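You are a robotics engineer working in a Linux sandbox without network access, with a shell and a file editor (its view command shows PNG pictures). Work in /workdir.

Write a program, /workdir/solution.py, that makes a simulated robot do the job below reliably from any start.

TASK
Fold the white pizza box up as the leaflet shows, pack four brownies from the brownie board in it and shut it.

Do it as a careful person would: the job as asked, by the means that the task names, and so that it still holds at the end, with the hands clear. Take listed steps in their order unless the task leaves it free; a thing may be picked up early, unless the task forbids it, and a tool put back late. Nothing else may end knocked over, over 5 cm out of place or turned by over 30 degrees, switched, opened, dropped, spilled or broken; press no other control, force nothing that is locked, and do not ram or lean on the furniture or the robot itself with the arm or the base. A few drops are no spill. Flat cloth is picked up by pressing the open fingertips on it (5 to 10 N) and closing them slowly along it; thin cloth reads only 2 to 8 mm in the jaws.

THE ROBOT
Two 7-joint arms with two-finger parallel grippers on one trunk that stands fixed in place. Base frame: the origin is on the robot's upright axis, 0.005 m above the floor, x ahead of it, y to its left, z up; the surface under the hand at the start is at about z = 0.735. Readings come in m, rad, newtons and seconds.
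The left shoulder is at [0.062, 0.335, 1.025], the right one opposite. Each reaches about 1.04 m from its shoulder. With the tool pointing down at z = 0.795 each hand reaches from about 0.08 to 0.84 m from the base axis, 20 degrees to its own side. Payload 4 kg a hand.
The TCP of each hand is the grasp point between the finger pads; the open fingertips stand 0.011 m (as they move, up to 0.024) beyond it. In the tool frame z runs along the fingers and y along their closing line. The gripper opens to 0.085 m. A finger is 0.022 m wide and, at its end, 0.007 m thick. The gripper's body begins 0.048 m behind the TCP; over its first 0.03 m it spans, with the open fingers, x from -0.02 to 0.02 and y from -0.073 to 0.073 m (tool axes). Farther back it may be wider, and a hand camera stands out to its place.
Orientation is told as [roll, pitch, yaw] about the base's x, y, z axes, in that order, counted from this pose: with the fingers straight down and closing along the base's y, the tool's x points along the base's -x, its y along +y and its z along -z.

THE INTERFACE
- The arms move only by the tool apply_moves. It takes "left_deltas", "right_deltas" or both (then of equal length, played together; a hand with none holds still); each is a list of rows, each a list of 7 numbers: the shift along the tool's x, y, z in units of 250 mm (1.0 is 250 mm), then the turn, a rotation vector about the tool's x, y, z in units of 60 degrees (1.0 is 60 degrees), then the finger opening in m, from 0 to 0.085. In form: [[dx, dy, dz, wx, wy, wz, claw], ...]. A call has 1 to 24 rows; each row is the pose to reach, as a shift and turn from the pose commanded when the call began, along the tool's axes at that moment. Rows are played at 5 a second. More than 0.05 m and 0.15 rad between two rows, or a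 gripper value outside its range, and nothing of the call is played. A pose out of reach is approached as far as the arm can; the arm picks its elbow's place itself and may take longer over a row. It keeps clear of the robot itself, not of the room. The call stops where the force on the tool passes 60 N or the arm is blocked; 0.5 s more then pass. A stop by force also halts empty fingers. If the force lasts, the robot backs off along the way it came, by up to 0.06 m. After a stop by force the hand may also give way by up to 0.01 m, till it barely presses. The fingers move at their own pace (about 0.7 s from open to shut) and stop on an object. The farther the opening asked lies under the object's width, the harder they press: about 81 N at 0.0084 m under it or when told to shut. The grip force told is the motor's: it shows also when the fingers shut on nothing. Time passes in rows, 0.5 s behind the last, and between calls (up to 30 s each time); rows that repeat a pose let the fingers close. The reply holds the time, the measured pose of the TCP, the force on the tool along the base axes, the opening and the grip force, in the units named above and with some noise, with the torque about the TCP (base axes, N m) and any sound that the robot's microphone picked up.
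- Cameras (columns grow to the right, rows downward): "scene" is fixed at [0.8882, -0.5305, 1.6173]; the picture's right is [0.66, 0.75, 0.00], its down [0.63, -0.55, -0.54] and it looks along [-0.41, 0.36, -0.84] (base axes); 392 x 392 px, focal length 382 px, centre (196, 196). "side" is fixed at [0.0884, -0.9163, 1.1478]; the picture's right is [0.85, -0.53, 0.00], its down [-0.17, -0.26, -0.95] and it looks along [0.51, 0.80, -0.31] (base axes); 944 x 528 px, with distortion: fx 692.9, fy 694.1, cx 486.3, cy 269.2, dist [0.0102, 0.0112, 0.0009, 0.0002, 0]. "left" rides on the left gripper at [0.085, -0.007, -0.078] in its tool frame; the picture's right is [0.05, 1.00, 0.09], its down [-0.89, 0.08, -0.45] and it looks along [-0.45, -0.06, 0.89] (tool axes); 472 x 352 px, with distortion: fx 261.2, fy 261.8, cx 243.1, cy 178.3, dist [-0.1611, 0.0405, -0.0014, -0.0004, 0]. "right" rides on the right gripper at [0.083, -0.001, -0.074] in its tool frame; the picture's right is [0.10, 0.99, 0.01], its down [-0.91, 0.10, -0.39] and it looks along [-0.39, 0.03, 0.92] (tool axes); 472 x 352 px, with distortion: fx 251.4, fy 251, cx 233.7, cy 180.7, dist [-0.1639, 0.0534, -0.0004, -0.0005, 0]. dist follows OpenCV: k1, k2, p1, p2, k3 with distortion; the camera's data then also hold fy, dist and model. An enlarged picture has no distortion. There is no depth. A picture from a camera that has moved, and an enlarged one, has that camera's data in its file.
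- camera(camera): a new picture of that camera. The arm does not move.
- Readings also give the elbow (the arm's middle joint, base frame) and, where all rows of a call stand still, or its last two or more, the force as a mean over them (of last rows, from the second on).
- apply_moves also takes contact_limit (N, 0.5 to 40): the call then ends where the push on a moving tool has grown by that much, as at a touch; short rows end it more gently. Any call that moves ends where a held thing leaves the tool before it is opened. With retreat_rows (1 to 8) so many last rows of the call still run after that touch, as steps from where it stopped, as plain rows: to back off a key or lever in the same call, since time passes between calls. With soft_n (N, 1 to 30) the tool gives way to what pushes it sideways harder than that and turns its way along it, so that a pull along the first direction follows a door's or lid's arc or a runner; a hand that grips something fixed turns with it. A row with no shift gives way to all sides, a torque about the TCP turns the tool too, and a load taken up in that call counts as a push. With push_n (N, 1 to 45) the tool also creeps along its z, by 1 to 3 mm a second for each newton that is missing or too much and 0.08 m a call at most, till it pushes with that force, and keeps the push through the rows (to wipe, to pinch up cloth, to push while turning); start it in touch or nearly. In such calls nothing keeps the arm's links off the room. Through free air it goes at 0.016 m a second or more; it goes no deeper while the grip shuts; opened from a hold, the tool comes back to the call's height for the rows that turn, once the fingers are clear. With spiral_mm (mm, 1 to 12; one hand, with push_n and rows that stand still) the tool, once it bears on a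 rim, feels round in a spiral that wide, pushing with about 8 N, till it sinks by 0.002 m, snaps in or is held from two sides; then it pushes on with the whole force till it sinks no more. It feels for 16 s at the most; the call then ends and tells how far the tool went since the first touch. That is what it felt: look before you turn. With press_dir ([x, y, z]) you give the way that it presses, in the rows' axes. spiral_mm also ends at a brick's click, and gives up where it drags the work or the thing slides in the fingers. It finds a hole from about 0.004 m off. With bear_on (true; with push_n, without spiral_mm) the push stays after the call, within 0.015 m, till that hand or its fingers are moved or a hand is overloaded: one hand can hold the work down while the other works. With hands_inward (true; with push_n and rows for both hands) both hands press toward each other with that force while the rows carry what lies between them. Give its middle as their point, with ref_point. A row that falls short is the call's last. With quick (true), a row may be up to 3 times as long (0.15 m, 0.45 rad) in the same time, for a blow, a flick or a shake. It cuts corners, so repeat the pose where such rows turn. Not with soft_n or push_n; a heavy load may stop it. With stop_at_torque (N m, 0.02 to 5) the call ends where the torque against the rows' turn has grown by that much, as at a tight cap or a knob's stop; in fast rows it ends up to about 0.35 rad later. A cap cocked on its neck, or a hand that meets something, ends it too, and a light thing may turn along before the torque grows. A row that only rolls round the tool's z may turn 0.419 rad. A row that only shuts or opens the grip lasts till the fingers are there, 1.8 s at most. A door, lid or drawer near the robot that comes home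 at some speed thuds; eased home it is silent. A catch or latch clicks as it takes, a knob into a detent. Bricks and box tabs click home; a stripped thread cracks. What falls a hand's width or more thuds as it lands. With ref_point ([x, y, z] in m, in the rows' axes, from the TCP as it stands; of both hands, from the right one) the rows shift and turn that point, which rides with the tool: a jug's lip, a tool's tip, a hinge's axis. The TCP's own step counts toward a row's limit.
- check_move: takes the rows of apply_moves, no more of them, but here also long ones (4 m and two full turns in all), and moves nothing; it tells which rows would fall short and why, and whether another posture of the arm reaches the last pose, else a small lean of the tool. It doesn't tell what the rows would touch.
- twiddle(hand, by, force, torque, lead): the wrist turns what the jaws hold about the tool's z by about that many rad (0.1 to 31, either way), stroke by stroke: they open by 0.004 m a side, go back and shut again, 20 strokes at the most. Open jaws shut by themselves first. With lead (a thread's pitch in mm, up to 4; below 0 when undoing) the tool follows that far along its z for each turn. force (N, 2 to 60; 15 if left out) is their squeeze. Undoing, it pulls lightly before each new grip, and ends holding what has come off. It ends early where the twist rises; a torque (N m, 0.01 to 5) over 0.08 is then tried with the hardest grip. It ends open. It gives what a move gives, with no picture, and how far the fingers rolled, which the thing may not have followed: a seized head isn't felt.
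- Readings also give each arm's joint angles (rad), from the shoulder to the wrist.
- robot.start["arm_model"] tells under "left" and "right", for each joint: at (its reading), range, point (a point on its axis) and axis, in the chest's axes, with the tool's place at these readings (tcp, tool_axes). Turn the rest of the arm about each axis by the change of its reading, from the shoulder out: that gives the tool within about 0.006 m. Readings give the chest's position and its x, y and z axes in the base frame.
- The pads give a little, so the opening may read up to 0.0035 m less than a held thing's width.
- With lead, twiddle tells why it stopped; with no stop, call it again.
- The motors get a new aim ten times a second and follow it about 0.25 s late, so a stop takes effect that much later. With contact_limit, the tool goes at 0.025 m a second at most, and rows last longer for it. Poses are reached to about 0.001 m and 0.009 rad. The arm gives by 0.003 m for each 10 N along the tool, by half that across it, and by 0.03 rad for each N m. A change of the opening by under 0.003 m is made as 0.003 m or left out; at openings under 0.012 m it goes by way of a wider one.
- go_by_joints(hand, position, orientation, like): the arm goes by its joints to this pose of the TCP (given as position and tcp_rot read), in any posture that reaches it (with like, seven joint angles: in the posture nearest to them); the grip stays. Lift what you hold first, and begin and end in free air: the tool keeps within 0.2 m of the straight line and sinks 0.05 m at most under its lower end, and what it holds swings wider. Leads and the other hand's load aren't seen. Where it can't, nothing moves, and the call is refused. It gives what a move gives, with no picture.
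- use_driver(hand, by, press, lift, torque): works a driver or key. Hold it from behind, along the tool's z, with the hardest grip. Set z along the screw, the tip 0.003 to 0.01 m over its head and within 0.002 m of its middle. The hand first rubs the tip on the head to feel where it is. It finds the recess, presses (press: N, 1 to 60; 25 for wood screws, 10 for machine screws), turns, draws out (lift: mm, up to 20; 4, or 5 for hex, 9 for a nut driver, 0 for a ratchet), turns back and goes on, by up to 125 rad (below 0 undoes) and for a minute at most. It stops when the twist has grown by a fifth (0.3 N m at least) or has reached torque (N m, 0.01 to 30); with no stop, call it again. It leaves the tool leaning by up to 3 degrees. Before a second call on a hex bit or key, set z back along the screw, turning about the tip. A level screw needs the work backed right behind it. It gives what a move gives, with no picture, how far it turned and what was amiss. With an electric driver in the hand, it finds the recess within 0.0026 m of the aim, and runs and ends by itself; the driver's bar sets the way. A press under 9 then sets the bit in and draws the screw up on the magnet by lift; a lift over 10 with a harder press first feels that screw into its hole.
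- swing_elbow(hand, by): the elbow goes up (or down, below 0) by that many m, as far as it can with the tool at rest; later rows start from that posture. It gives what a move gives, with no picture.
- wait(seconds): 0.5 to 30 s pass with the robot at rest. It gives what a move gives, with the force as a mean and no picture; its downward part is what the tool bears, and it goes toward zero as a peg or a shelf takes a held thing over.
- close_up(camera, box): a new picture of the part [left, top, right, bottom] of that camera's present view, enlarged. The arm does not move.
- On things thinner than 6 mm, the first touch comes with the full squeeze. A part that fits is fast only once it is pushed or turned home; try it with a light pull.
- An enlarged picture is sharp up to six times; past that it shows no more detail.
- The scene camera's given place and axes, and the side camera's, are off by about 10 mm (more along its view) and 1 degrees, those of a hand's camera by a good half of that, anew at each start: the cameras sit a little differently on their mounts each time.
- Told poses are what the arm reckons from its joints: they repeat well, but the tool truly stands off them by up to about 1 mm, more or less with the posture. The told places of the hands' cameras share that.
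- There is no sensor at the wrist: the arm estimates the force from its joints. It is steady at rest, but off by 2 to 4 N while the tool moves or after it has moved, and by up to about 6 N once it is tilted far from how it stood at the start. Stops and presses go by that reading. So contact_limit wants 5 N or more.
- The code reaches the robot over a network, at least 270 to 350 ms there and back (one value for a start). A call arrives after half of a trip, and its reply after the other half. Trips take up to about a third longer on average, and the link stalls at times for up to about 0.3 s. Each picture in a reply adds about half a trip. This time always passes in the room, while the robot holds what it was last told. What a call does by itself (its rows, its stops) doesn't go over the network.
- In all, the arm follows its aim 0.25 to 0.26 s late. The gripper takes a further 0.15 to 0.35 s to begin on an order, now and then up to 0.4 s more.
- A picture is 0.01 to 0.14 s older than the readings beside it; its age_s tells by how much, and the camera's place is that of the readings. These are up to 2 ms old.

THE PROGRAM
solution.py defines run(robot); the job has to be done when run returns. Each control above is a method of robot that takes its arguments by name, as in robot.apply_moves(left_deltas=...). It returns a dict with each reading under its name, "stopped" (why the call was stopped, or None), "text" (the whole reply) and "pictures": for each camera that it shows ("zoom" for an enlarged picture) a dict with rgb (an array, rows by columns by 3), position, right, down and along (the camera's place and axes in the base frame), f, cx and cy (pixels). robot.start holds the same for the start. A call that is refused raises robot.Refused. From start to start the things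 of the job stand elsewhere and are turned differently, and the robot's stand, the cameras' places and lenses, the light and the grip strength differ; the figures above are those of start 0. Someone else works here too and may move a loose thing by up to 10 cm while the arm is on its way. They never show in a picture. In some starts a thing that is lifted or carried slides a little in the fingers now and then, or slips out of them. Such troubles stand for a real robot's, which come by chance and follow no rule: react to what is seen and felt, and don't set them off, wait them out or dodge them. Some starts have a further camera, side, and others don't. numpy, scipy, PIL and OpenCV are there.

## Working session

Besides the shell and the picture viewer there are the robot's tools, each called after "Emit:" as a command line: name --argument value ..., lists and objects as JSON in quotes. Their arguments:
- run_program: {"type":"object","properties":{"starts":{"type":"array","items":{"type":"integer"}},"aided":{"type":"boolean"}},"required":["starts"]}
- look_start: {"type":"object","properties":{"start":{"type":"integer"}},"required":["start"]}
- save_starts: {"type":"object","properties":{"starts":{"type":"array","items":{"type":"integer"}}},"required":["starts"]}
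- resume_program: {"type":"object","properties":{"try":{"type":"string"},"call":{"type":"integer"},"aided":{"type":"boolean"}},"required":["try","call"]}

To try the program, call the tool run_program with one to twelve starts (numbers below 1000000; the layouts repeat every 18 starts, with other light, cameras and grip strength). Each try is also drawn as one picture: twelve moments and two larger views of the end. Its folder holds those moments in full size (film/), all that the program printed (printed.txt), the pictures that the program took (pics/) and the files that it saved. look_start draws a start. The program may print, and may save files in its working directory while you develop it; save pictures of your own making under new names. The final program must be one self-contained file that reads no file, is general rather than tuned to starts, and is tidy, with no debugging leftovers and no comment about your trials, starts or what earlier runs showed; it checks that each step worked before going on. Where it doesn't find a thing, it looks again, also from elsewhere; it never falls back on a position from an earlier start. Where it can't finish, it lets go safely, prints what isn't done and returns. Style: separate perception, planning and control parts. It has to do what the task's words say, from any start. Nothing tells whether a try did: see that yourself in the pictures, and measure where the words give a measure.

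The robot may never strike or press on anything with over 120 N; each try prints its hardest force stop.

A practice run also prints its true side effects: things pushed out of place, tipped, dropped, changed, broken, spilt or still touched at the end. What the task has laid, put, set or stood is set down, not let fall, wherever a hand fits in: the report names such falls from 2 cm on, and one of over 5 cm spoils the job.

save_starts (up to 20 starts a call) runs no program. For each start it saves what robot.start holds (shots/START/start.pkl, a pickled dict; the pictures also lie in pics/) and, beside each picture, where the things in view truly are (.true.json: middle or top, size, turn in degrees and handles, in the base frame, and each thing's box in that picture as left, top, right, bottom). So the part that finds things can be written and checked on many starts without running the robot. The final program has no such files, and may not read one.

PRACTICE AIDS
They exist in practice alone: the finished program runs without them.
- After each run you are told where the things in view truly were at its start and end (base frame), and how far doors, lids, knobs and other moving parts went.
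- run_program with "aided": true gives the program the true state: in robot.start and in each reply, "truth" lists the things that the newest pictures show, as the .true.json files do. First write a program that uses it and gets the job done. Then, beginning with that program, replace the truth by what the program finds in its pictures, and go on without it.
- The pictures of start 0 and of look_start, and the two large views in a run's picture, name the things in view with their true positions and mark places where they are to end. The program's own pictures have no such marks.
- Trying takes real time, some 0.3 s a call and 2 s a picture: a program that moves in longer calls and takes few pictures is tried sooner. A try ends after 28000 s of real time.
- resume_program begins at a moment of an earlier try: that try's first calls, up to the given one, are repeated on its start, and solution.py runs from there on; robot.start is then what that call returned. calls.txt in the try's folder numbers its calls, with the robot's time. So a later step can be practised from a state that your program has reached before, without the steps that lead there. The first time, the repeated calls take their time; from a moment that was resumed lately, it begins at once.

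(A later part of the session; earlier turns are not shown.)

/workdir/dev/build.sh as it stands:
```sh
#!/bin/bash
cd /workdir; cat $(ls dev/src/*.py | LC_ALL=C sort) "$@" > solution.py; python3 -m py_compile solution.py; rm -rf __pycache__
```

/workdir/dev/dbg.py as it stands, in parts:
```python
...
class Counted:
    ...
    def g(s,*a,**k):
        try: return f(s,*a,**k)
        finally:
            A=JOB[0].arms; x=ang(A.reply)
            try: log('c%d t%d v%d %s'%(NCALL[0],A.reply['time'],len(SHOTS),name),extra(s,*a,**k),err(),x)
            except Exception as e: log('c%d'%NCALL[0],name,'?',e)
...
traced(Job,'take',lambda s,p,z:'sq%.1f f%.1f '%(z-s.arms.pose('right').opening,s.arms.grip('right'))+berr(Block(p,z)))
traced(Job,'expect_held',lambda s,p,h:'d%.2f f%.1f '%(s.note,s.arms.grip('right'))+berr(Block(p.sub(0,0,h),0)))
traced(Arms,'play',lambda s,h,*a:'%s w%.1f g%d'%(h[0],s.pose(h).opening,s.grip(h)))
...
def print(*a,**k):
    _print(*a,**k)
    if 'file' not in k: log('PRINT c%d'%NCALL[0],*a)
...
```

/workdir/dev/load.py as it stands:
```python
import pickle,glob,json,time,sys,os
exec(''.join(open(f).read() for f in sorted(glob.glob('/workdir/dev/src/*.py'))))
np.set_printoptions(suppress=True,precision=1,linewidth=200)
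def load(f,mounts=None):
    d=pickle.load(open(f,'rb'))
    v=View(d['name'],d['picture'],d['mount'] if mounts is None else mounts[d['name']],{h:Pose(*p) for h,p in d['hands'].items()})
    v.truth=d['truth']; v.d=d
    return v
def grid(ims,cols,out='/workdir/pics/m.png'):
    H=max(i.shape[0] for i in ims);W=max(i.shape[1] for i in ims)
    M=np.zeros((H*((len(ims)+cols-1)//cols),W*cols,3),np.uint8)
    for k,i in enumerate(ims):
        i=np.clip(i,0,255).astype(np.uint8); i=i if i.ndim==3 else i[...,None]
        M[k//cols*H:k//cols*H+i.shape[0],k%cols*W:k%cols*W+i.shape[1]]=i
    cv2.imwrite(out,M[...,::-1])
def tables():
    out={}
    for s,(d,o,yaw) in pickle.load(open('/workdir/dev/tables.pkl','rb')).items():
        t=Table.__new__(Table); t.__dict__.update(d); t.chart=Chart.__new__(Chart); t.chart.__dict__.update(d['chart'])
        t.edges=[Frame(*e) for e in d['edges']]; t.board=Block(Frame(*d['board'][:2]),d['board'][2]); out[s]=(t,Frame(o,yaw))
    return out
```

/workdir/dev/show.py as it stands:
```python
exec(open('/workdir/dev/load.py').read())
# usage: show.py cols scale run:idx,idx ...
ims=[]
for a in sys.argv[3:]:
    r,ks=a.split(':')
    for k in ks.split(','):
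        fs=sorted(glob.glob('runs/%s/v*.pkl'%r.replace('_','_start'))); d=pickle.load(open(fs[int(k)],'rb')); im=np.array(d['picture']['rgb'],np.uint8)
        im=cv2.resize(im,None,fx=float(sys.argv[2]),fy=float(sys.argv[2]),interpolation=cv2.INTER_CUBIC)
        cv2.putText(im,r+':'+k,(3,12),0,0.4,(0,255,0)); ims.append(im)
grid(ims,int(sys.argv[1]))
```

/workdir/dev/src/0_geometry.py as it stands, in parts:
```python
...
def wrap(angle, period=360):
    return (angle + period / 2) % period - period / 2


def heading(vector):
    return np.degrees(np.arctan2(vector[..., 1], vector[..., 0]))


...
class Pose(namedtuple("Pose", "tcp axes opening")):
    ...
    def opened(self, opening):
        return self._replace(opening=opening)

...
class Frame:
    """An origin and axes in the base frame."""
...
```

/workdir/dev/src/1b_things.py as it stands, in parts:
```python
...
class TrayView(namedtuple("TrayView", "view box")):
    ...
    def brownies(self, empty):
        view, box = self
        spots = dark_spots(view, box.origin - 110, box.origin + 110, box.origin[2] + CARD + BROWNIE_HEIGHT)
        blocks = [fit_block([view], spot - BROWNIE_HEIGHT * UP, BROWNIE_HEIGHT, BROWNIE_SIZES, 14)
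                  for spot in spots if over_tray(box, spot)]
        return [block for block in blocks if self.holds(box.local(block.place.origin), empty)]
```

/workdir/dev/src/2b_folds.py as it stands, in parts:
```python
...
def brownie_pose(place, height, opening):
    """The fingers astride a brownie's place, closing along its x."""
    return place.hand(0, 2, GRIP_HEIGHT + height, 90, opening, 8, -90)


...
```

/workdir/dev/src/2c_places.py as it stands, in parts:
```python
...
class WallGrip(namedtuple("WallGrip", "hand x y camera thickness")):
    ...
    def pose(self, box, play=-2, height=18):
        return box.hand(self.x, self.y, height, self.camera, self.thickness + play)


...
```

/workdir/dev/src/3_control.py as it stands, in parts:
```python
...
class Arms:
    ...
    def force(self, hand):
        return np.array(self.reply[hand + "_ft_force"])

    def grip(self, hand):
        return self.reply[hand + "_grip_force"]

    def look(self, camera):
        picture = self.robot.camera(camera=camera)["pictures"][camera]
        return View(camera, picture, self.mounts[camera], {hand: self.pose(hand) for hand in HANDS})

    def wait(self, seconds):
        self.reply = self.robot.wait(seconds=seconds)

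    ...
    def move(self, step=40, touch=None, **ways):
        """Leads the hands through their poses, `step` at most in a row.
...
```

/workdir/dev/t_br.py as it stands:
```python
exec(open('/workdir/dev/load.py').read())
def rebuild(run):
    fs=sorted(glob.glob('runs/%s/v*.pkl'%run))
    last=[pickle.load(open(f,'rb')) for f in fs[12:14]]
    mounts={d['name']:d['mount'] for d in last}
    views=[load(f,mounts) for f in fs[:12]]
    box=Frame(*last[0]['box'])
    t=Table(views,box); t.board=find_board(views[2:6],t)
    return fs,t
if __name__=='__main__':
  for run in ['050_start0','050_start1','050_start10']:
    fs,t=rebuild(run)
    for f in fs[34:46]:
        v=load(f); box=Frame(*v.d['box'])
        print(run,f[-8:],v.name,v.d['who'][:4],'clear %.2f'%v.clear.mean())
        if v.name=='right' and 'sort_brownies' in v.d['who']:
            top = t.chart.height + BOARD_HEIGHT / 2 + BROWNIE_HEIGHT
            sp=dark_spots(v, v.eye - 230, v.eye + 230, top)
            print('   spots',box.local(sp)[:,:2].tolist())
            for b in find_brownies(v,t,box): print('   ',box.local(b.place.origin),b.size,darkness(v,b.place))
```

Emit:
run_program --starts '[0,7,8,9,11,12]' --aided true

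```text
start 0: the program ran to its end; ended at 828 s after 407 calls; force stops 0; side effects: none; picture: runs/066_start0/film.png
truly, at the start (base frame, m): white pizza box middle [0.529, 0.042, 0.737], turned 9.0 degrees; brownie middle [0.517, -0.35, 0.76], turned 29.0 degrees; white pizza box inside top [0.529, 0.044, 0.738], turned 9.0 degrees; brownie middle [0.427, -0.301, 0.76], turned -126.0 degrees; brownie middle [0.353, -0.324, 0.76], turned -2.0 degrees; brownie middle [0.408, -0.396, 0.76], turned 85.0 degrees; white pizza box left side middle [0.422, 0.025, 0.737], turned to 0.0 degrees (shut 90.0, open 0.0); white pizza box left back ear middle [0.407, 0.121, 0.737], turned to 0.0 degrees (shut 90.0, open 0.0); white pizza box back wall middle [0.514, 0.139, 0.737], turned to -0.0 degrees (shut 90.0, open 0.0); white pizza box left front ear middle [0.439, -0.074, 0.737], turned to -0.0 degrees (shut 90.0, open 0.0); white pizza box front wall middle [0.545, -0.055, 0.737], turned to -0.0 degrees (shut 90.0, open 0.0); white pizza box wall top middle [0.549, -0.079, 0.737], turned to -0.0 degrees (shut 90.0, open 0.0); white pizza box left lid wing middle [0.401, 0.218, 0.737], turned to 0.0 degrees (shut 90.0, open 0.0); white pizza box lid middle [0.499, 0.231, 0.737], turned to 0.0 degrees (shut 90.0, open 0.0); white pizza box right side middle [0.636, 0.059, 0.737], turned to 0.0 degrees (shut 90.0, open 0.0); white pizza box inner wall middle [0.553, -0.103, 0.737], turned to 0.0 degrees (shut 90.0, open 0.0)
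truly, at the end (base frame, m): white pizza box middle [0.459, 0.032, 0.737], turned -10.0 degrees; brownie middle [0.432, 0.074, 0.751], turned 80.0 degrees; white pizza box inside top [0.46, 0.034, 0.738], turned -10.0 degrees; brownie middle [0.501, 0.061, 0.751], turned -100.0 degrees; brownie middle [0.422, 0.015, 0.751], turned -10.0 degrees; brownie middle [0.491, 0.003, 0.751], turned 81.0 degrees; brownie board middle [0.426, -0.348, 0.741], turned -57.0 degrees; white pizza box wall top middle [0.447, -0.04, 0.78], turned to 81.1 degrees (shut 90.0, open 0.0); white pizza box right front ear middle [0.506, -0.05, 0.759], turned to 89.5 degrees (shut 90.0, open 0.0); white pizza box front wall middle [0.446, -0.043, 0.759], turned to 89.4 degrees (shut 90.0, open 0.0); white pizza box inner wall middle [0.448, -0.036, 0.76], turned to 97.8 degrees (shut 90.0, open 0.0); white pizza box lid flap middle [0.448, -0.032, 0.759], turned to 85.3 degrees (shut 90.0, open 0.0); white pizza box left front ear middle [0.388, -0.03, 0.759], turned to 89.5 degrees (shut 90.0, open 0.0); white pizza box lid middle [0.461, 0.039, 0.778], turned to 94.3 degrees (shut 90.0, open 0.0); white pizza box right side middle [0.545, 0.018, 0.759], turned to 89.4 degrees (shut 90.0, open 0.0); white pizza box right lid wing middle [0.541, 0.023, 0.762], turned to 88.8 degrees (shut 90.0, open 0.0)
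truly, parts that move: white pizza box left side turns from 90 (shut) to 0 (open) degrees: 0 at the start, 0 to 142.1 on the way, 89.4 at the end; white pizza box left back ear turns from 90 (shut) to 0 (open) degrees: 0 at the start, -17 to 172 on the way, 89.3 at the end; white pizza box back wall turns from 90 (shut) to 0 (open) degrees: -0 at the start, -0.3 to 89 on the way, 87.2 at the end; white pizza box left front ear turns from 90 (shut) to 0 (open) degrees: -0 at the start, -17.1 to 141.5 on the way, 89.5 at the end; white pizza box front wall turns from 90 (shut) to 0 (open) degrees: -0 at the start, -0 to 91 on the way, 89.4 at the end; white pizza box wall top turns from 90 (shut) to 0 (open) degrees: -0 at the start, -0 to 98.6 on the way, 81.1 at the end; white pizza box left lid wing turns from 90 (shut) to 0 (open) degrees: 0 at the start, 0 to 172 on the way, 88.4 at the end; white pizza box lid turns from 90 (shut) to 0 (open) degrees: 0 at the start, 0 to 94.3 on the way, 94.3 at the end
The box is folded, packed and shut.

start 7: the program ran to its end; ended at 893 s after 451 calls; force stops 0; side effects: none; picture: runs/066_start7/film.png
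truly, at the start (base frame, m): white pizza box middle [0.49, 0.038, 0.746], turned -55.0 degrees; brownie middle [0.427, -0.333, 0.769], turned -6.0 degrees; white pizza box inside top [0.492, 0.039, 0.747], turned -55.0 degrees; brownie middle [0.356, -0.279, 0.769], turned 161.0 degrees; brownie middle [0.483, -0.262, 0.769], turned -172.0 degrees; brownie middle [0.437, -0.191, 0.769], turned -93.0 degrees; white pizza box left front ear middle [0.346, 0.068, 0.746], turned to -0.0 degrees (shut 90.0, open 0.0); white pizza box front wall middle [0.41, -0.019, 0.746], turned to -0.0 degrees (shut 90.0, open 0.0); white pizza box wall top middle [0.39, -0.033, 0.746], turned to -0.0 degrees (shut 90.0, open 0.0); white pizza box inner wall middle [0.37, -0.047, 0.746], turned to 0.0 degrees (shut 90.0, open 0.0); white pizza box left side middle [0.428, 0.127, 0.746], turned to 0.0 degrees (shut 90.0, open 0.0); white pizza box right front ear middle [0.471, -0.108, 0.746], turned to -0.0 degrees (shut 90.0, open 0.0); white pizza box left back ear middle [0.508, 0.183, 0.746], turned to 0.0 degrees (shut 90.0, open 0.0); white pizza box back wall middle [0.571, 0.095, 0.746], turned to -0.0 degrees (shut 90.0, open 0.0); white pizza box right side middle [0.553, -0.05, 0.746], turned to 0.0 degrees (shut 90.0, open 0.0); brownie board middle [0.44, -0.275, 0.751], turned 143.0 degrees
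truly, at the end (base frame, m): white pizza box middle [0.435, 0.142, 0.746], turned -28.0 degrees; brownie middle [0.422, 0.19, 0.76], turned 152.0 degrees; white pizza box inside top [0.435, 0.143, 0.747], turned -28.0 degrees; brownie middle [0.482, 0.156, 0.76], turned -28.0 degrees; brownie middle [0.391, 0.135, 0.76], turned -118.0 degrees; brownie middle [0.453, 0.102, 0.76], turned 152.0 degrees; white pizza box lid flap middle [0.47, 0.207, 0.927], turned to 65.8 degrees (shut 90.0, open 0.0); white pizza box left lid wing middle [0.401, 0.251, 0.852], turned to 91.9 degrees (shut 90.0, open 0.0); white pizza box lid middle [0.48, 0.227, 0.851], turned to 44.3 degrees (shut 90.0, open 0.0); white pizza box right lid wing middle [0.562, 0.175, 0.853], turned to 27.9 degrees (shut 90.0, open 0.0); white pizza box wall top middle [0.4, 0.077, 0.79], turned to 82.0 degrees (shut 90.0, open 0.0); white pizza box right front ear middle [0.453, 0.049, 0.768], turned to 89.7 degrees (shut 90.0, open 0.0); white pizza box inner wall middle [0.402, 0.08, 0.769], turned to 97.0 degrees (shut 90.0, open 0.0); white pizza box front wall middle [0.398, 0.074, 0.768], turned to 89.4 degrees (shut 90.0, open 0.0); white pizza box right side middle [0.511, 0.101, 0.768], turned to 88.6 degrees (shut 90.0, open 0.0); white pizza box left back ear middle [0.414, 0.236, 0.768], turned to 89.0 degrees (shut 90.0, open 0.0)
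truly, parts that move: white pizza box left front ear turns from 90 (shut) to 0 (open) degrees: -0 at the start, -18.2 to 144 on the way, 89.5 at the end; white pizza box front wall turns from 90 (shut) to 0 (open) degrees: -0 at the start, -0 to 90.6 on the way, 89.4 at the end; white pizza box wall top turns from 90 (shut) to 0 (open) degrees: -0 at the start, -0 to 98.5 on the way, 82 at the end; white pizza box inner wall turns from 90 (shut) to 0 (open) degrees: 0 at the start, 0 to 108.9 on the way, 97 at the end; white pizza box left side turns from 90 (shut) to 0 (open) degrees: 0 at the start, 0 to 142.5 on the way, 89.2 at the end; white pizza box right front ear turns from 90 (shut) to 0 (open) degrees: -0 at the start, -15.6 to 143.1 on the way, 89.7 at the end; white pizza box left back ear turns from 90 (shut) to 0 (open) degrees: 0 at the start, -18.2 to 172 on the way, 89 at the end; white pizza box back wall turns from 90 (shut) to 0 (open) degrees: -0 at the start, -0.1 to 90.7 on the way, 63.5 at the end
Trying again: the brownie isn't where it was.
Trying again: the lid isn't shut.
Stopped: the lid isn't shut. Not done: shutting the box.

start 8: the program ran to its end; ended at 852 s after 416 calls; force stops 0; side effects: brownie broken; picture: runs/066_start8/film.png
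truly, at the start (base frame, m): white pizza box middle [0.531, 0.191, 0.741], turned -100.0 degrees; brownie middle [0.425, -0.118, 0.764], turned -172.0 degrees; white pizza box inside top [0.533, 0.191, 0.742], turned -100.0 degrees; brownie middle [0.493, -0.177, 0.764], turned -79.0 degrees; brownie middle [0.35, -0.161, 0.764], turned -179.0 degrees; brownie middle [0.416, -0.237, 0.764], turned -153.0 degrees; brownie board middle [0.435, -0.183, 0.745], turned -53.0 degrees; white pizza box front wall middle [0.434, 0.208, 0.741], turned to -0.0 degrees (shut 90.0, open 0.0); white pizza box wall top middle [0.41, 0.212, 0.741], turned to -0.0 degrees (shut 90.0, open 0.0); white pizza box inner wall middle [0.386, 0.216, 0.741], turned to 0.0 degrees (shut 90.0, open 0.0); white pizza box right front ear middle [0.414, 0.102, 0.741], turned to -0.0 degrees (shut 90.0, open 0.0); white pizza box right side middle [0.512, 0.084, 0.741], turned to 0.0 degrees (shut 90.0, open 0.0); white pizza box left front ear middle [0.451, 0.315, 0.741], turned to -0.0 degrees (shut 90.0, open 0.0); white pizza box left side middle [0.55, 0.298, 0.741], turned to 0.0 degrees (shut 90.0, open 0.0); box leaflet middle [0.8, -0.28, 0.872], turned -82.0 degrees; white pizza box back wall middle [0.628, 0.174, 0.741], turned to -0.0 degrees (shut 90.0, open 0.0)
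truly, at the end (base frame, m): white pizza box middle [0.448, 0.158, 0.741], turned -31.0 degrees; brownie middle [0.437, 0.208, 0.755], turned 149.0 degrees; white pizza box inside top [0.449, 0.16, 0.742], turned -31.0 degrees; brownie middle [0.497, 0.172, 0.755], turned 149.0 degrees; brownie middle [0.406, 0.155, 0.755], turned -121.0 degrees; brownie middle [0.466, 0.119, 0.755], turned -121.0 degrees; brownie board middle [0.435, -0.183, 0.745], turned -53.0 degrees; white pizza box left back ear middle [0.432, 0.253, 0.763], turned to 89.5 degrees (shut 90.0, open 0.0); white pizza box back wall middle [0.488, 0.225, 0.763], turned to 87.1 degrees (shut 90.0, open 0.0); white pizza box lid middle [0.452, 0.164, 0.783], turned to 93.6 degrees (shut 90.0, open 0.0); white pizza box left lid wing middle [0.38, 0.204, 0.767], turned to 90.0 degrees (shut 90.0, open 0.0); white pizza box right back ear middle [0.539, 0.189, 0.763], turned to 89.5 degrees (shut 90.0, open 0.0); white pizza box left side middle [0.374, 0.203, 0.763], turned to 89.2 degrees (shut 90.0, open 0.0); box leaflet middle [0.8, -0.28, 0.872], turned -82.0 degrees; white pizza box right lid wing middle [0.521, 0.12, 0.767], turned to 91.4 degrees (shut 90.0, open 0.0); white pizza box right side middle [0.523, 0.114, 0.763], turned to 89.2 degrees (shut 90.0, open 0.0)
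truly, parts that move: white pizza box front wall turns from 90 (shut) to 0 (open) degrees: -0 at the start, -0 to 91.9 on the way, 89.4 at the end; white pizza box wall top turns from 90 (shut) to 0 (open) degrees: -0 at the start, -0 to 98.4 on the way, 80.5 at the end; white pizza box inner wall turns from 90 (shut) to 0 (open) degrees: 0 at the start, 0 to 108.7 on the way, 98.4 at the end; white pizza box right front ear turns from 90 (shut) to 0 (open) degrees: -0 at the start, -10.3 to 143.5 on the way, 89.5 at the end; white pizza box right side turns from 90 (shut) to 0 (open) degrees: 0 at the start, 0 to 139.3 on the way, 89.2 at the end; white pizza box left front ear turns from 90 (shut) to 0 (open) degrees: -0 at the start, -11.7 to 141 on the way, 89.5 at the end; white pizza box left side turns from 90 (shut) to 0 (open) degrees: 0 at the start, 0 to 139.9 on the way, 89.2 at the end; white pizza box back wall turns from 90 (shut) to 0 (open) degrees: -0 at the start, -0.1 to 90.4 on the way, 87.1 at the end
The box is folded, packed and shut.

start 9: the program ran to its end; ended at 577 s after 269 calls; force stops 0; side effects: none; picture: runs/066_start9/film.png
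truly, at the start (base frame, m): white pizza box middle [0.597, 0.124, 0.751], turned -3.0 degrees; brownie middle [0.549, -0.224, 0.775], turned 73.0 degrees; white pizza box inside top [0.597, 0.126, 0.753], turned -3.0 degrees; brownie middle [0.648, -0.216, 0.775], turned -81.0 degrees; brownie middle [0.511, -0.166, 0.775], turned -146.0 degrees; brownie middle [0.588, -0.127, 0.775], turned 32.0 degrees; white pizza box left side middle [0.489, 0.131, 0.751], turned to 0.0 degrees (shut 90.0, open 0.0); white pizza box left back ear middle [0.495, 0.228, 0.751], turned to 0.0 degrees (shut 90.0, open 0.0); white pizza box back wall middle [0.603, 0.222, 0.751], turned to -0.0 degrees (shut 90.0, open 0.0); white pizza box left front ear middle [0.484, 0.03, 0.751], turned to -0.0 degrees (shut 90.0, open 0.0); white pizza box front wall middle [0.592, 0.026, 0.751], turned to -0.0 degrees (shut 90.0, open 0.0); white pizza box left lid wing middle [0.511, 0.324, 0.751], turned to 0.0 degrees (shut 90.0, open 0.0); white pizza box wall top middle [0.59, 0.001, 0.751], turned to -0.0 degrees (shut 90.0, open 0.0); white pizza box lid middle [0.609, 0.315, 0.751], turned to 0.0 degrees (shut 90.0, open 0.0); white pizza box right side middle [0.705, 0.118, 0.751], turned to 0.0 degrees (shut 90.0, open 0.0); white pizza box inner wall middle [0.589, -0.023, 0.751], turned to 0.0 degrees (shut 90.0, open 0.0)
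truly, at the end (base frame, m): white pizza box middle [0.472, 0.21, 0.751], turned -20.0 degrees; brownie middle [0.549, -0.224, 0.775], turned 73.0 degrees; white pizza box inside top [0.473, 0.212, 0.753], turned -20.0 degrees; brownie middle [0.648, -0.216, 0.775], turned -81.0 degrees; brownie middle [0.511, -0.166, 0.775], turned -146.0 degrees; brownie middle [0.588, -0.127, 0.775], turned 32.0 degrees; white pizza box wall top middle [0.447, 0.141, 0.795], turned to 81.4 degrees (shut 90.0, open 0.0); white pizza box inner wall middle [0.449, 0.144, 0.774], turned to 97.6 degrees (shut 90.0, open 0.0); white pizza box front wall middle [0.446, 0.138, 0.773], turned to 89.4 degrees (shut 90.0, open 0.0); white pizza box left front ear middle [0.391, 0.161, 0.773], turned to 89.5 degrees (shut 90.0, open 0.0); white pizza box right front ear middle [0.504, 0.121, 0.773], turned to 89.5 degrees (shut 90.0, open 0.0); white pizza box left side middle [0.39, 0.24, 0.773], turned to 88.6 degrees (shut 90.0, open 0.0); white pizza box right side middle [0.554, 0.18, 0.773], turned to 88.8 degrees (shut 90.0, open 0.0); white pizza box left back ear middle [0.438, 0.299, 0.773], turned to 92.5 degrees (shut 90.0, open 0.0); white pizza box right back ear middle [0.556, 0.256, 0.773], turned to 92.5 degrees (shut 90.0, open 0.0); white pizza box back wall middle [0.506, 0.302, 0.751], turned to -0.0 degrees (shut 90.0, open 0.0)
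truly, parts that move: white pizza box left side turns from 90 (shut) to 0 (open) degrees: 0 at the start, 0 to 136.4 on the way, 88.6 at the end; white pizza box left back ear turns from 90 (shut) to 0 (open) degrees: 0 at the start, -4.2 to 172 on the way, 92.5 at the end; white pizza box back wall turns from 90 (shut) to 0 (open) degrees: -0 at the start, -0 to 0.1 on the way, -0 at the end; white pizza box left front ear turns from 90 (shut) to 0 (open) degrees: -0 at the start, -4.2 to 141.6 on the way, 89.5 at the end; white pizza box front wall turns from 90 (shut) to 0 (open) degrees: -0 at the start, -0 to 91.4 on the way, 89.4 at the end; white pizza box left lid wing turns from 90 (shut) to 0 (open) degrees: 0 at the start, 0 to 0 on the way, 0 at the end; white pizza box wall top turns from 90 (shut) to 0 (open) degrees: -0 at the start, -0 to 98 on the way, 81.4 at the end; white pizza box lid turns from 90 (shut) to 0 (open) degrees: 0 at the start, 0 to 78.2 on the way, 62.6 at the end
Trying again: the card isn't between the fingers as it should be.
Trying again: the card isn't between the fingers as it should be.
Trying again: the card isn't between the fingers as it should be.
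Stopped: the card isn't between the fingers as it should be. Not done: raising the lid, folding the lid's flaps, packing the brownies, shutting the box.

start 11: the program ran to its end; ended at 981 s after 511 calls; force stops 0; side effects: none; picture: runs/066_start11/film.png
truly, at the start (base frame, m): white pizza box middle [0.527, 0.032, 0.742], turned 26.0 degrees; brownie middle [0.477, -0.361, 0.766], turned -20.0 degrees; white pizza box inside top [0.526, 0.033, 0.743], turned 26.0 degrees; brownie middle [0.578, -0.209, 0.766], turned -111.0 degrees; brownie middle [0.563, -0.355, 0.766], turned -153.0 degrees; brownie middle [0.473, -0.244, 0.766], turned 117.0 degrees; white pizza box back wall middle [0.484, 0.12, 0.742], turned to -0.0 degrees (shut 90.0, open 0.0); white pizza box right back ear middle [0.582, 0.166, 0.742], turned to 0.0 degrees (shut 90.0, open 0.0); white pizza box right side middle [0.624, 0.079, 0.742], turned to 0.0 degrees (shut 90.0, open 0.0); white pizza box lid middle [0.444, 0.204, 0.742], turned to 0.0 degrees (shut 90.0, open 0.0); brownie board middle [0.518, -0.29, 0.746], turned -174.0 degrees; white pizza box right lid wing middle [0.532, 0.249, 0.742], turned to 0.0 degrees (shut 90.0, open 0.0); white pizza box left back ear middle [0.387, 0.073, 0.742], turned to 0.0 degrees (shut 90.0, open 0.0); white pizza box left side middle [0.429, -0.015, 0.742], turned to 0.0 degrees (shut 90.0, open 0.0); white pizza box front wall middle [0.569, -0.057, 0.742], turned to -0.0 degrees (shut 90.0, open 0.0); white pizza box right front ear middle [0.668, -0.012, 0.742], turned to -0.0 degrees (shut 90.0, open 0.0)
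truly, at the end (base frame, m): white pizza box middle [0.45, 0.149, 0.742], turned -30.0 degrees; brownie middle [0.439, 0.199, 0.757], turned -30.0 degrees; white pizza box inside top [0.451, 0.15, 0.743], turned -30.0 degrees; brownie middle [0.578, -0.209, 0.766], turned -111.0 degrees; brownie middle [0.563, -0.355, 0.766], turned -153.0 degrees; brownie middle [0.473, -0.244, 0.766], turned 117.0 degrees; white pizza box lid flap middle [0.525, 0.276, 0.916], turned to 49.7 degrees (shut 90.0, open 0.0); white pizza box wall top middle [0.413, 0.085, 0.786], turned to 80.9 degrees (shut 90.0, open 0.0); white pizza box inner wall middle [0.415, 0.089, 0.765], turned to 98.0 degrees (shut 90.0, open 0.0); white pizza box left lid wing middle [0.44, 0.294, 0.841], turned to 90.0 degrees (shut 90.0, open 0.0); white pizza box front wall middle [0.411, 0.083, 0.764], turned to 89.4 degrees (shut 90.0, open 0.0); white pizza box right front ear middle [0.465, 0.055, 0.764], turned to 89.5 degrees (shut 90.0, open 0.0); white pizza box right lid wing middle [0.582, 0.211, 0.841], turned to 89.3 degrees (shut 90.0, open 0.0); white pizza box lid middle [0.518, 0.265, 0.833], turned to 39.8 degrees (shut 90.0, open 0.0); white pizza box left front ear middle [0.361, 0.116, 0.764], turned to 89.5 degrees (shut 90.0, open 0.0); white pizza box right side middle [0.525, 0.105, 0.764], turned to 88.6 degrees (shut 90.0, open 0.0)
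truly, parts that move: white pizza box back wall turns from 90 (shut) to 0 (open) degrees: -0 at the start, -0.3 to 82.2 on the way, 32.3 at the end; white pizza box right back ear turns from 90 (shut) to 0 (open) degrees: 0 at the start, -9.6 to 172 on the way, 92.6 at the end; white pizza box right side turns from 90 (shut) to 0 (open) degrees: 0 at the start, 0 to 139 on the way, 88.6 at the end; white pizza box lid turns from 90 (shut) to 0 (open) degrees: 0 at the start, 0 to 82.4 on the way, 39.8 at the end; white pizza box right lid wing turns from 90 (shut) to 0 (open) degrees: 0 at the start, 0 to 170.9 on the way, 89.3 at the end; white pizza box left back ear turns from 90 (shut) to 0 (open) degrees: 0 at the start, -14.5 to 172 on the way, 92.5 at the end; white pizza box left side turns from 90 (shut) to 0 (open) degrees: 0 at the start, 0 to 141.3 on the way, 88.6 at the end; white pizza box front wall turns from 90 (shut) to 0 (open) degrees: -0 at the start, -0 to 90.9 on the way, 89.4 at the end
Trying again: a side wall doesn't stand.
Trying again: the brownie isn't where it was.
Trying again: the brownie isn't where it was.
Trying again: the brownie isn't where it was.
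Trying again: the brownie isn't where it was.
Trying again: the brownie isn't where it was.
Trying again: the brownie isn't where it was.
Trying again: the brownie isn't where it was.
Trying again: the brownie isn't where it was.
Trying again: the brownie isn't where it was.
Trying again: the brownie isn't where it was.
Trying again: the brownie isn't where it was.
Trying again: the brownie isn't where it was.
Trying again: the brownie isn't where it was.
Trying again: the brownie isn't where it was.
Stopped: not all four brownies are in the box. Not done: packing the brownies, shutting the box.

start 12: the program ran to its end; ended at 918 s after 486 calls; force stops 0; side effects: none; picture: runs/066_start12/film.png
truly, at the start (base frame, m): white pizza box middle [0.452, 0.146, 0.75], turned -70.0 degrees; brownie middle [0.513, -0.244, 0.773], turned -44.0 degrees; white pizza box inside top [0.453, 0.146, 0.752], turned -70.0 degrees; brownie middle [0.548, -0.108, 0.773], turned -62.0 degrees; brownie middle [0.475, -0.09, 0.773], turned 179.0 degrees; brownie middle [0.422, -0.172, 0.773], turned -33.0 degrees; white pizza box back wall middle [0.544, 0.179, 0.75], turned to -0.0 degrees (shut 90.0, open 0.0); white pizza box right back ear middle [0.58, 0.077, 0.75], turned to 0.0 degrees (shut 90.0, open 0.0); white pizza box right side middle [0.488, 0.044, 0.75], turned to 0.0 degrees (shut 90.0, open 0.0); white pizza box lid middle [0.632, 0.21, 0.75], turned to 0.0 degrees (shut 90.0, open 0.0); white pizza box left back ear middle [0.507, 0.28, 0.75], turned to 0.0 degrees (shut 90.0, open 0.0); white pizza box right lid wing middle [0.668, 0.119, 0.75], turned to 0.0 degrees (shut 90.0, open 0.0); white pizza box left side middle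 [0.415, 0.247, 0.75], turned to 0.0 degrees (shut 90.0, open 0.0); white pizza box front wall middle [0.359, 0.112, 0.75], turned to -0.0 degrees (shut 90.0, open 0.0); brownie board middle [0.499, -0.161, 0.755], turned 73.0 degrees; white pizza box left lid wing middle [0.601, 0.304, 0.75], turned to 0.0 degrees (shut 90.0, open 0.0)
truly, at the end (base frame, m): white pizza box middle [0.45, 0.18, 0.75], turned -30.0 degrees; brownie middle [0.513, -0.244, 0.773], turned -44.0 degrees; white pizza box inside top [0.45, 0.182, 0.752], turned -30.0 degrees; brownie middle [0.548, -0.108, 0.773], turned -62.0 degrees; brownie middle [0.475, -0.09, 0.773], turned 179.0 degrees; brownie middle [0.422, -0.172, 0.773], turned -33.0 degrees; white pizza box lid flap middle [0.522, 0.306, 0.925], turned to 48.9 degrees (shut 90.0, open 0.0); white pizza box wall top middle [0.413, 0.117, 0.794], turned to 81.4 degrees (shut 90.0, open 0.0); white pizza box left lid wing middle [0.438, 0.324, 0.85], turned to 90.9 degrees (shut 90.0, open 0.0); white pizza box inner wall middle [0.415, 0.12, 0.773], turned to 97.6 degrees (shut 90.0, open 0.0); white pizza box front wall middle [0.411, 0.114, 0.772], turned to 89.4 degrees (shut 90.0, open 0.0); white pizza box lid middle [0.516, 0.296, 0.842], turned to 40.0 degrees (shut 90.0, open 0.0); white pizza box right front ear middle [0.464, 0.087, 0.772], turned to 89.5 degrees (shut 90.0, open 0.0); white pizza box right lid wing middle [0.579, 0.243, 0.85], turned to 95.8 degrees (shut 90.0, open 0.0); white pizza box left front ear middle [0.361, 0.146, 0.772], turned to 89.5 degrees (shut 90.0, open 0.0); white pizza box right side middle [0.525, 0.137, 0.772], turned to 89.5 degrees (shut 90.0, open 0.0)
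truly, parts that move: white pizza box back wall turns from 90 (shut) to 0 (open) degrees: -0 at the start, -0.1 to 82.3 on the way, 33 at the end; white pizza box right back ear turns from 90 (shut) to 0 (open) degrees: 0 at the start, -14.8 to 172 on the way, 92.7 at the end; white pizza box right side turns from 90 (shut) to 0 (open) degrees: 0 at the start, 0 to 141.4 on the way, 89.5 at the end; white pizza box lid turns from 90 (shut) to 0 (open) degrees: 0 at the start, 0 to 83.6 on the way, 40 at the end; white pizza box left back ear turns from 90 (shut) to 0 (open) degrees: 0 at the start, -18.4 to 171.8 on the way, 92.9 at the end; white pizza box right lid wing turns from 90 (shut) to 0 (open) degrees: 0 at the start, 0 to 172 on the way, 95.8 at the end; white pizza box left side turns from 90 (shut) to 0 (open) degrees: 0 at the start, 0 to 142.6 on the way, 89.8 at the end; white pizza box front wall turns from 90 (shut) to 0 (open) degrees: -0 at the start, -0 to 91.3 on the way, 89.4 at the end
Trying again: the brownie isn't where it was.
Trying again: the brownie isn't where it was.
Trying again: the brownie isn't where it was.
Trying again: the brownie isn't where it was.
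Trying again: the brownie isn't where it was.
Trying again: the brownie isn't where it was.
Trying again: the brownie isn't where it was.
Trying again: the brownie isn't where it was.
Trying again: the brownie isn't where it was.
Trying again: the brownie isn't where it was.
Trying again: the brownie isn't where it was.
Trying again: the brownie isn't where it was.
Trying again: the brownie isn't where it was.
Trying again: the brownie isn't where it was.
Trying again: the brownie isn't where it was.
Stopped: not all four brownies are in the box. Not done: packing the brownies, shutting the box.
```

View /workdir/runs/066_start0/film.png

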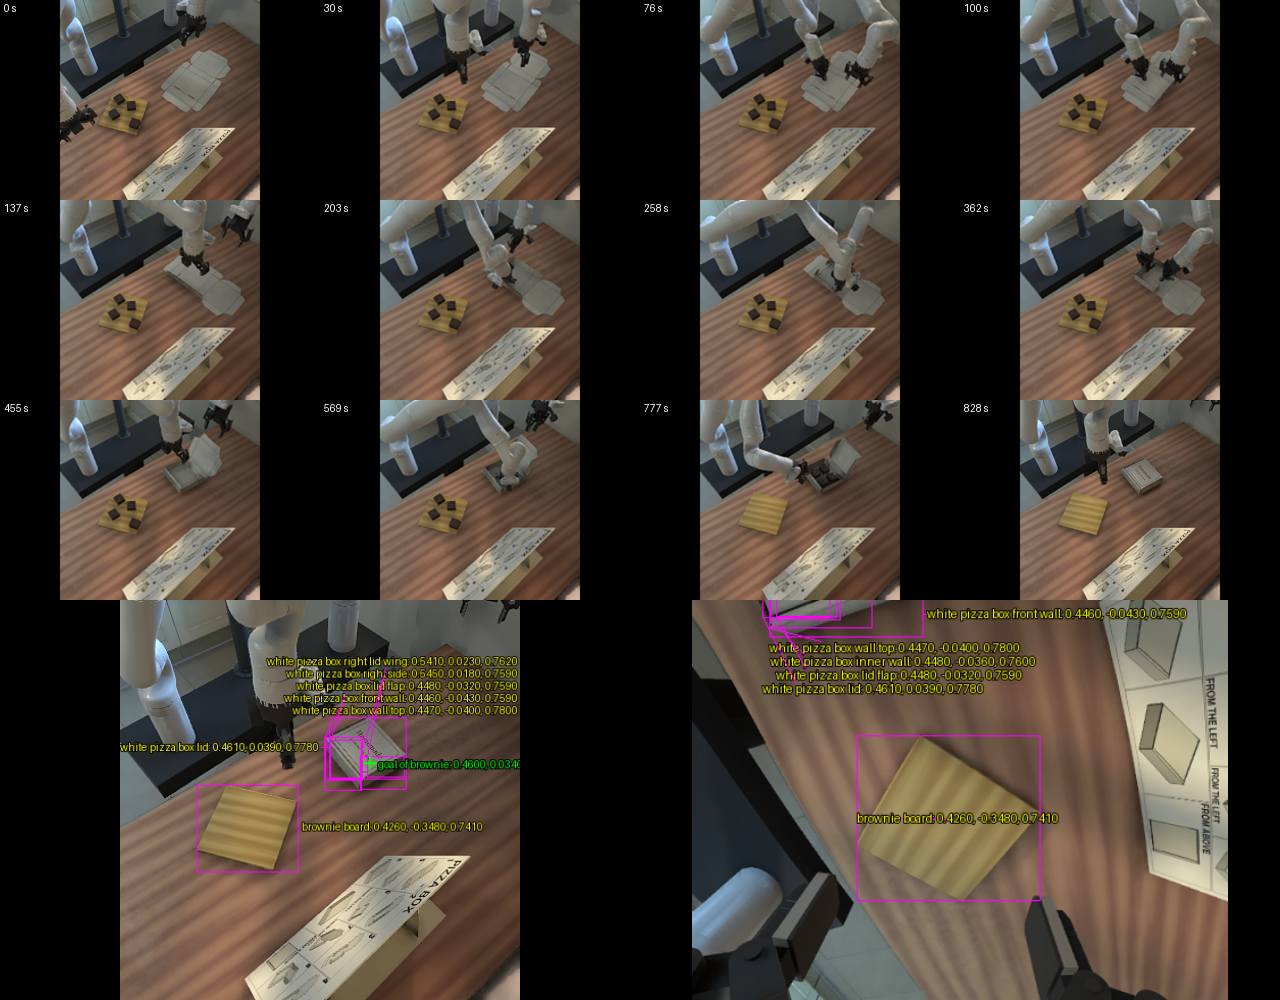

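```bash
cd /workdir && for s in 11 12; do grep close_in runs/066_start$s/log.txt | head -4 | cut -c1-110; done; echo; for s in 0 7 8; do grep -E "take|expect_held| r w3" runs/066_start$s/log.txt | sed 's/e(.*//; s/^c[0-9]* t[0-9]* v[0-9]* //' | paste - - - - | sed 's/expect_held//g; s/ s0.0\/[0-9]*//g'; done
```

```text
c305 t656 v71 close_in (-1,0,14 y0 s45.6/48 t0)(0,0,14 y-1 s46.0/48 t0) d0.06 e(-0.2 -0.1 0.1 0.5) 
c318 t676 v76 close_in (0,0,14 y0 s45.6/48 t0)(0,0,14 y0 s46.0/48 t0) d0.07 e(-0.2 -0.3 0.1 0.5) 
c331 t698 v81 close_in (0,0,14 y0 s46.0/48 t0)(0,0,14 y0 s46.0/48 t0) d0.05 e(0.2 0.1 0.1 0.4) 
c344 t717 v86 close_in (0,0,14 y1 s46.0/48 t0)(0,0,14 y-1 s46.5/48 t0) d0.25 e(-0.2 -0.1 0.1 0.4) 
c279 t616 v65 close_in (0,-1,13 y-1 s45.1/48 t0)(1,-1,13 y1 s43.3/48 t0) d0.11 e(1.2 -0.7 0.0 0.0) 
c293 t636 v70 close_in (0,-1,13 y0 s45.6/48 t0)(1,-1,13 y0 s43.7/48 t0) d0.13 e(1.2 -0.6 0.0 0.0) 
c307 t657 v75 close_in (0,-1,13 y0 s45.1/48 t0)(1,-1,13 y0 s43.7/48 t0) d0.12 e(0.9 -0.7 0.0 -0.0) 
c321 t677 v80 close_in (0,-1,13 y0 s45.1/48 t0)(1,-1,13 y0 s43.7/48 t0) d0.14 e(1.1 -0.5 0.0 0.0) 

take sq9.9 f3.9 (1,-1,13 y0 s46.2/46 t0) 	 d0.65 f3.2 (1,-1,13 y0 t0) 	 d0.66 f3.6 (1,-2,14 y0 t0) 	play r w36.3 g3 
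take sq9.9 f4.3 (2,-1,13 y0 s46.2/46 t0) 	 d0.62 f3.5 (1,-1,13 y0 t0) 	 d0.65 f3.1 (2,-2,13 y0 t0) 	play r w36.3 g3 
take sq10.1 f4.3 (1,0,13 y0 s46.2/46 t0) 	 d0.67 f3.7 (1,0,14 y0 t0) 	 d0.40 f3.3 (2,0,14 y0 t0) 	play r w36.1 g3 
take sq10.1 f4.2 (2,0,13 y0 s46.2/46 t0) 	 d0.74 f4.3 (2,0,13 y0 t0) 	 d0.44 f3.9 (1,-1,14 y0 t0) 	play r w36.1 g4 
take sq7.0 f4.1 (0,0,13 y0 s45.8/46 t0) 	 d0.36 f3.5 (0,-1,13 y0 t0) 	 d0.61 f3.9 (2,-1,12 y0 t0) 	play r w38.8 g4 
take sq6.2 f3.2 (0,-1,13 y0 s45.8/46 t0) 	 d0.58 f3.0 (0,-2,14 y0 t0) 	 d0.41 f2.8 (0,-3,13 y0 t0) 	play r w39.6 g3 
take sq6.5 f4.0 (0,-2,13 y0 s45.8/46 t0) 	 d0.62 f3.7 (0,-2,13 y0 t0) 	 d0.26 f3.8 (0,-2,13 y0 t0) 	play r w38.8 g4 
take sq9.8 f5.1 (-1,-2,13 y0 s45.8/46 t0) 	 d0.69 f5.1 (0,-2,13 y0 t0) 	 d0.25 f4.9 (1,-3,13 y0 t0) 	play r w36.0 g5 
take sq8.5 f3.3 (1,-1,13 y0 s46.7/47 t0) 	 d0.64 f3.0 (1,-1,13 y0 t0) 	 d0.30 f3.2 (0,-1,13 y0 t0) 	play r w38.2 g2 
take sq10.4 f0.6 (1,0,13 y0 s46.7/47 t0) 	 d0.71 f0.8 (1,0,11 y0 t0) 	 d0.29 f1.1 (-1,-1,9 y0 t1) 	play r w36.3 g0 
take sq10.6 f4.6 (0,-2,13 y0 s46.5/47 t0) 	 d0.73 f4.2 (0,-2,13 y0 t0) 	 d0.39 f4.4 (0,-1,12 y0 t0) 	play r w35.9 g4 
take sq8.1 f3.2 (-1,-1,13 y0 s46.7/47 t0) 	 d0.71 f2.2 (0,-2,12 y0 t0) 	 d0.39 f2.6 (0,-2,12 y0 t0) 	play r w38.6 g2 
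```

```bash
cd /workdir && grep -E "take|expect_held|close_in" runs/066_start8/log.txt | cut -c1-24 | paste - - - -; python3 - <<'E'
import pickle,glob
fs=sorted(glob.glob('runs/066_start8/v*.pkl'))
for f in fs[-5:-3]:
    d=pickle.load(open(f,'rb')); print(f,d['who'][:2])
print([t for t in d['truth'] if t['name']=='brownie'][:2])
E
ls runs/066_start8 | grep -v pkl; sed -n '305,316p' runs/066_start8/calls.txt | cut -c1-200; python3 dev/show.py 3 0.9 066_11:70 066_12:64 066_8:-4
```

```text
c282 t619 v65 close_in (	c291 t633 v65 take sq8.5	c293 t635 v66 expect_hel	c296 t643 v67 expect_hel
c310 t664 v72 close_in (	c320 t681 v72 take sq10.	c322 t682 v73 expect_hel	c324 t688 v74 expect_hel
c338 t711 v79 close_in (	c348 t727 v79 take sq10.	c350 t729 v80 expect_hel	c353 t736 v81 expect_hel
c367 t757 v86 close_in (	c376 t771 v86 take sq8.1	c378 t772 v87 expect_hel	c381 t780 v88 expect_hel
runs/066_start8/v089.pkl ['locate', 'g']
runs/066_start8/v090.pkl ['look_down_on', 'see_tray']
[{'name': 'brownie', 'centre': [0.44, 0.215, 0.755], 'size': [0.047, 0.047, 0.025], 'yaw': 149.0, 'tilt': 0, 'foot_top_z': [0.742, 0.768]}, {'name': 'brownie', 'centre': [0.501, 0.18, 0.755], 'size': [0.047, 0.047, 0.025], 'yaw': 149.0, 'tilt': 0, 'foot_top_z': [0.742, 0.768]}]
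calls.txt
film
film.png
log.txt
pics
printed.txt
solution.py
305 656.6 s camera
306 659.7 s apply_moves
307 660.0 s camera
308 662.6 s apply_moves
309 664.8 s apply_moves
310 665.1 s camera
311 666.9 s apply_moves
312 668.3 s apply_moves
313 670.0 s apply_moves
314 671.7 s apply_moves
315 673.5 s apply_moves
316 675.7 s apply_moves
```

View /workdir/pics/m.png

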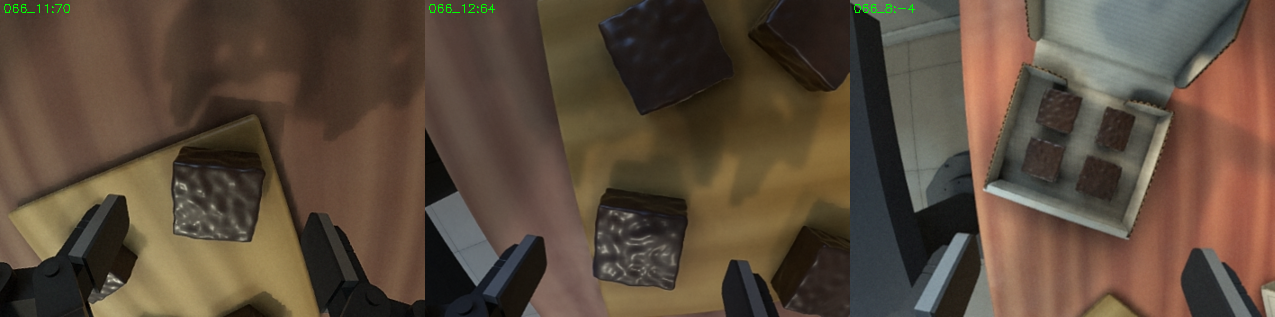

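```bash
cd /workdir && cat > /tmp/code <<'E'
A.look('right')
tip=A.pose('right').tips
t=min(brownies(),key=lambda t:np.linalg.norm(np.array(t['centre'])*1000-tip))
cam=heading(A.pose('right').axes[:,0])-90
place=Frame([*np.array(t['centre'][:2])*1000,t['foot_top_z'][0]*1000],cam+wrap(t['yaw']-cam,90)); size=47
A.move(right=[brownie_pose(place, 34, size + 15)] * 3); A.move(12,right=[brownie_pose(place,0,size+15)])
def go(q): A.move(right=[brownie_pose(place,0,size-q)]*2)
go(-8.6); go(-2.4)
for q in (1,2,3,4,5,6,7,8,9,10,11,12,13):
    go(q-3.3); go(q); g=[A.grip('right')]; w=[A.pose('right').opening]
    for _ in range(4): A.wait(0.5); g.append(A.grip('right')); w.append(A.pose('right').opening)
    print(q,'%.1f'%(size-np.mean(w)),g)
    go(q-6)
E
python3 dev/resume.py 066_8 69 "$(cat /tmp/code)"
```

```text
([452.0117844010998, 166.26613308210983, 739.1656125944781], -30.608064768531747)
```

Emit:
resume_program --try "066_start8" --call 310 --aided true

```text
start 8: the program ran to its end; ended at 807 s after 99 calls; force stops 0; side effects: brownie is still touched; picture: runs/067_start8/film.png
truly, at the start (base frame, m): white pizza box middle [0.531, 0.191, 0.741], turned -100.0 degrees; brownie middle [0.425, -0.118, 0.764], turned -172.0 degrees; white pizza box inside top [0.533, 0.191, 0.742], turned -100.0 degrees; brownie middle [0.493, -0.177, 0.764], turned -79.0 degrees; brownie middle [0.35, -0.161, 0.764], turned -179.0 degrees; brownie middle [0.416, -0.237, 0.764], turned -153.0 degrees; brownie board middle [0.435, -0.183, 0.745], turned -53.0 degrees; white pizza box front wall middle [0.434, 0.208, 0.741], turned to -0.0 degrees (shut 90.0, open 0.0); white pizza box wall top middle [0.41, 0.212, 0.741], turned to -0.0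 degrees (shut 90.0, open 0.0); white pizza box inner wall middle [0.386, 0.216, 0.741], turned to 0.0 degrees (shut 90.0, open 0.0); white pizza box right front ear middle [0.414, 0.102, 0.741], turned to -0.0 degrees (shut 90.0, open 0.0); white pizza box right side middle [0.512, 0.084, 0.741], turned to 0.0 degrees (shut 90.0, open 0.0); white pizza box left front ear middle [0.451, 0.315, 0.741], turned to -0.0 degrees (shut 90.0, open 0.0); white pizza box left side middle [0.55, 0.298, 0.741], turned to 0.0 degrees (shut 90.0, open 0.0); box leaflet middle [0.8, -0.28, 0.872], turned -82.0 degrees; white pizza box back wall middle [0.628, 0.174, 0.741], turned to -0.0 degrees (shut 90.0, open 0.0)
truly, at the end (base frame, m): white pizza box middle [0.452, 0.166, 0.741], turned -30.0 degrees; brownie middle [0.44, 0.215, 0.755], turned 149.0 degrees; white pizza box inside top [0.453, 0.168, 0.742], turned -30.0 degrees; brownie middle [0.493, -0.177, 0.764], turned -79.0 degrees; brownie middle [0.416, -0.237, 0.764], turned -153.0 degrees; brownie middle [0.425, -0.116, 0.764], turned -172.0 degrees; brownie board middle [0.435, -0.183, 0.745], turned -53.0 degrees; white pizza box lid flap middle [0.526, 0.291, 0.916], turned to 49.0 degrees (shut 90.0, open 0.0); white pizza box right front ear middle [0.467, 0.072, 0.763], turned to 89.5 degrees (shut 90.0, open 0.0); white pizza box left lid wing middle [0.442, 0.31, 0.84], turned to 90.9 degrees (shut 90.0, open 0.0); white pizza box front wall middle [0.413, 0.1, 0.763], turned to 89.4 degrees (shut 90.0, open 0.0); white pizza box wall top middle [0.415, 0.103, 0.785], turned to 80.5 degrees (shut 90.0, open 0.0); white pizza box inner wall middle [0.417, 0.106, 0.764], turned to 98.4 degrees (shut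 90.0, open 0.0); white pizza box lid middle [0.52, 0.281, 0.833], turned to 40.0 degrees (shut 90.0, open 0.0); white pizza box left front ear middle [0.363, 0.133, 0.763], turned to 89.5 degrees (shut 90.0, open 0.0); white pizza box right side middle [0.527, 0.122, 0.763], turned to 88.6 degrees (shut 90.0, open 0.0)
truly, parts that move: white pizza box front wall turns from 90 (shut) to 0 (open) degrees: -0 at the start, -0 to 91.9 on the way, 89.4 at the end; white pizza box wall top turns from 90 (shut) to 0 (open) degrees: -0 at the start, -0 to 98.4 on the way, 80.5 at the end; white pizza box inner wall turns from 90 (shut) to 0 (open) degrees: 0 at the start, 0 to 108.7 on the way, 98.4 at the end; white pizza box right front ear turns from 90 (shut) to 0 (open) degrees: -0 at the start, -10.3 to 143.5 on the way, 89.5 at the end; white pizza box right side turns from 90 (shut) to 0 (open) degrees: 0 at the start, 0 to 139.3 on the way, 88.6 at the end; white pizza box left front ear turns from 90 (shut) to 0 (open) degrees: -0 at the start, -11.7 to 141 on the way, 89.5 at the end; white pizza box left side turns from 90 (shut) to 0 (open) degrees: 0 at the start, 0 to 139.9 on the way, 88.6 at the end; white pizza box back wall turns from 90 (shut) to 0 (open) degrees: -0 at the start, -0.1 to 85.2 on the way, 33 at the end
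1 0.6 [0.4, 1.4, 1.0, 1.1, 0.9]
2 0.6 [0.0, 0.0, 0.1, 0.1, 0.0]
3 4.1 [1.3, 1.0, 1.0, 1.2, 1.0]
4 4.9 [1.0, 1.4, 1.0, 1.5, 1.1]
5 4.6 [1.5, 1.2, 1.3, 1.5, 1.7]
6 7.2 [2.0, 2.2, 1.6, 1.6, 1.3]
7 7.6 [1.8, 1.8, 1.5, 2.1, 2.0]
8 9.2 [2.6, 3.1, 3.1, 2.8, 2.8]
9 9.2 [2.4, 2.8, 2.5, 2.1, 2.3]
10 10.3 [3.7, 4.2, 3.7, 4.4, 4.0]
11 11.7 [4.0, 4.4, 4.1, 3.5, 4.1]
12 12.3 [4.6, 4.5, 5.1, 4.7, 5.1]
13 12.3 [5.4, 4.8, 4.9, 5.2, 5.1]
```

```bash
cd /workdir && sed -n '317,323p' runs/066_start8/calls.txt | paste -s; cat > /tmp/code <<'E'
print(robot.start['text'][:900])
p=A.pose('right')
def st(n): print(n,'%.1f'%(46.7-A.pose('right').opening),A.grip('right'),A.force('right'))
st('start')
for q in (7.2,10.4):
    A.move(right=[p.opened(46.7-q)]*2); st(q)
    A.wait(.5); st('w')
for k in range(3): A.wait(.5); st('w')
E
python3 dev/resume.py 066_8 69 "$(cat /tmp/code)"
```

```text
317 676.7 s apply_moves	318 678.3 s apply_moves	319 680.1 s apply_moves	320 681.1 s apply_moves	321 682.7 s apply_moves	322 683.1 s camera	323 688.4 s apply_moves
([452.0117844010998, 166.26613308210983, 739.1656125944781], -30.608064768531747)
```

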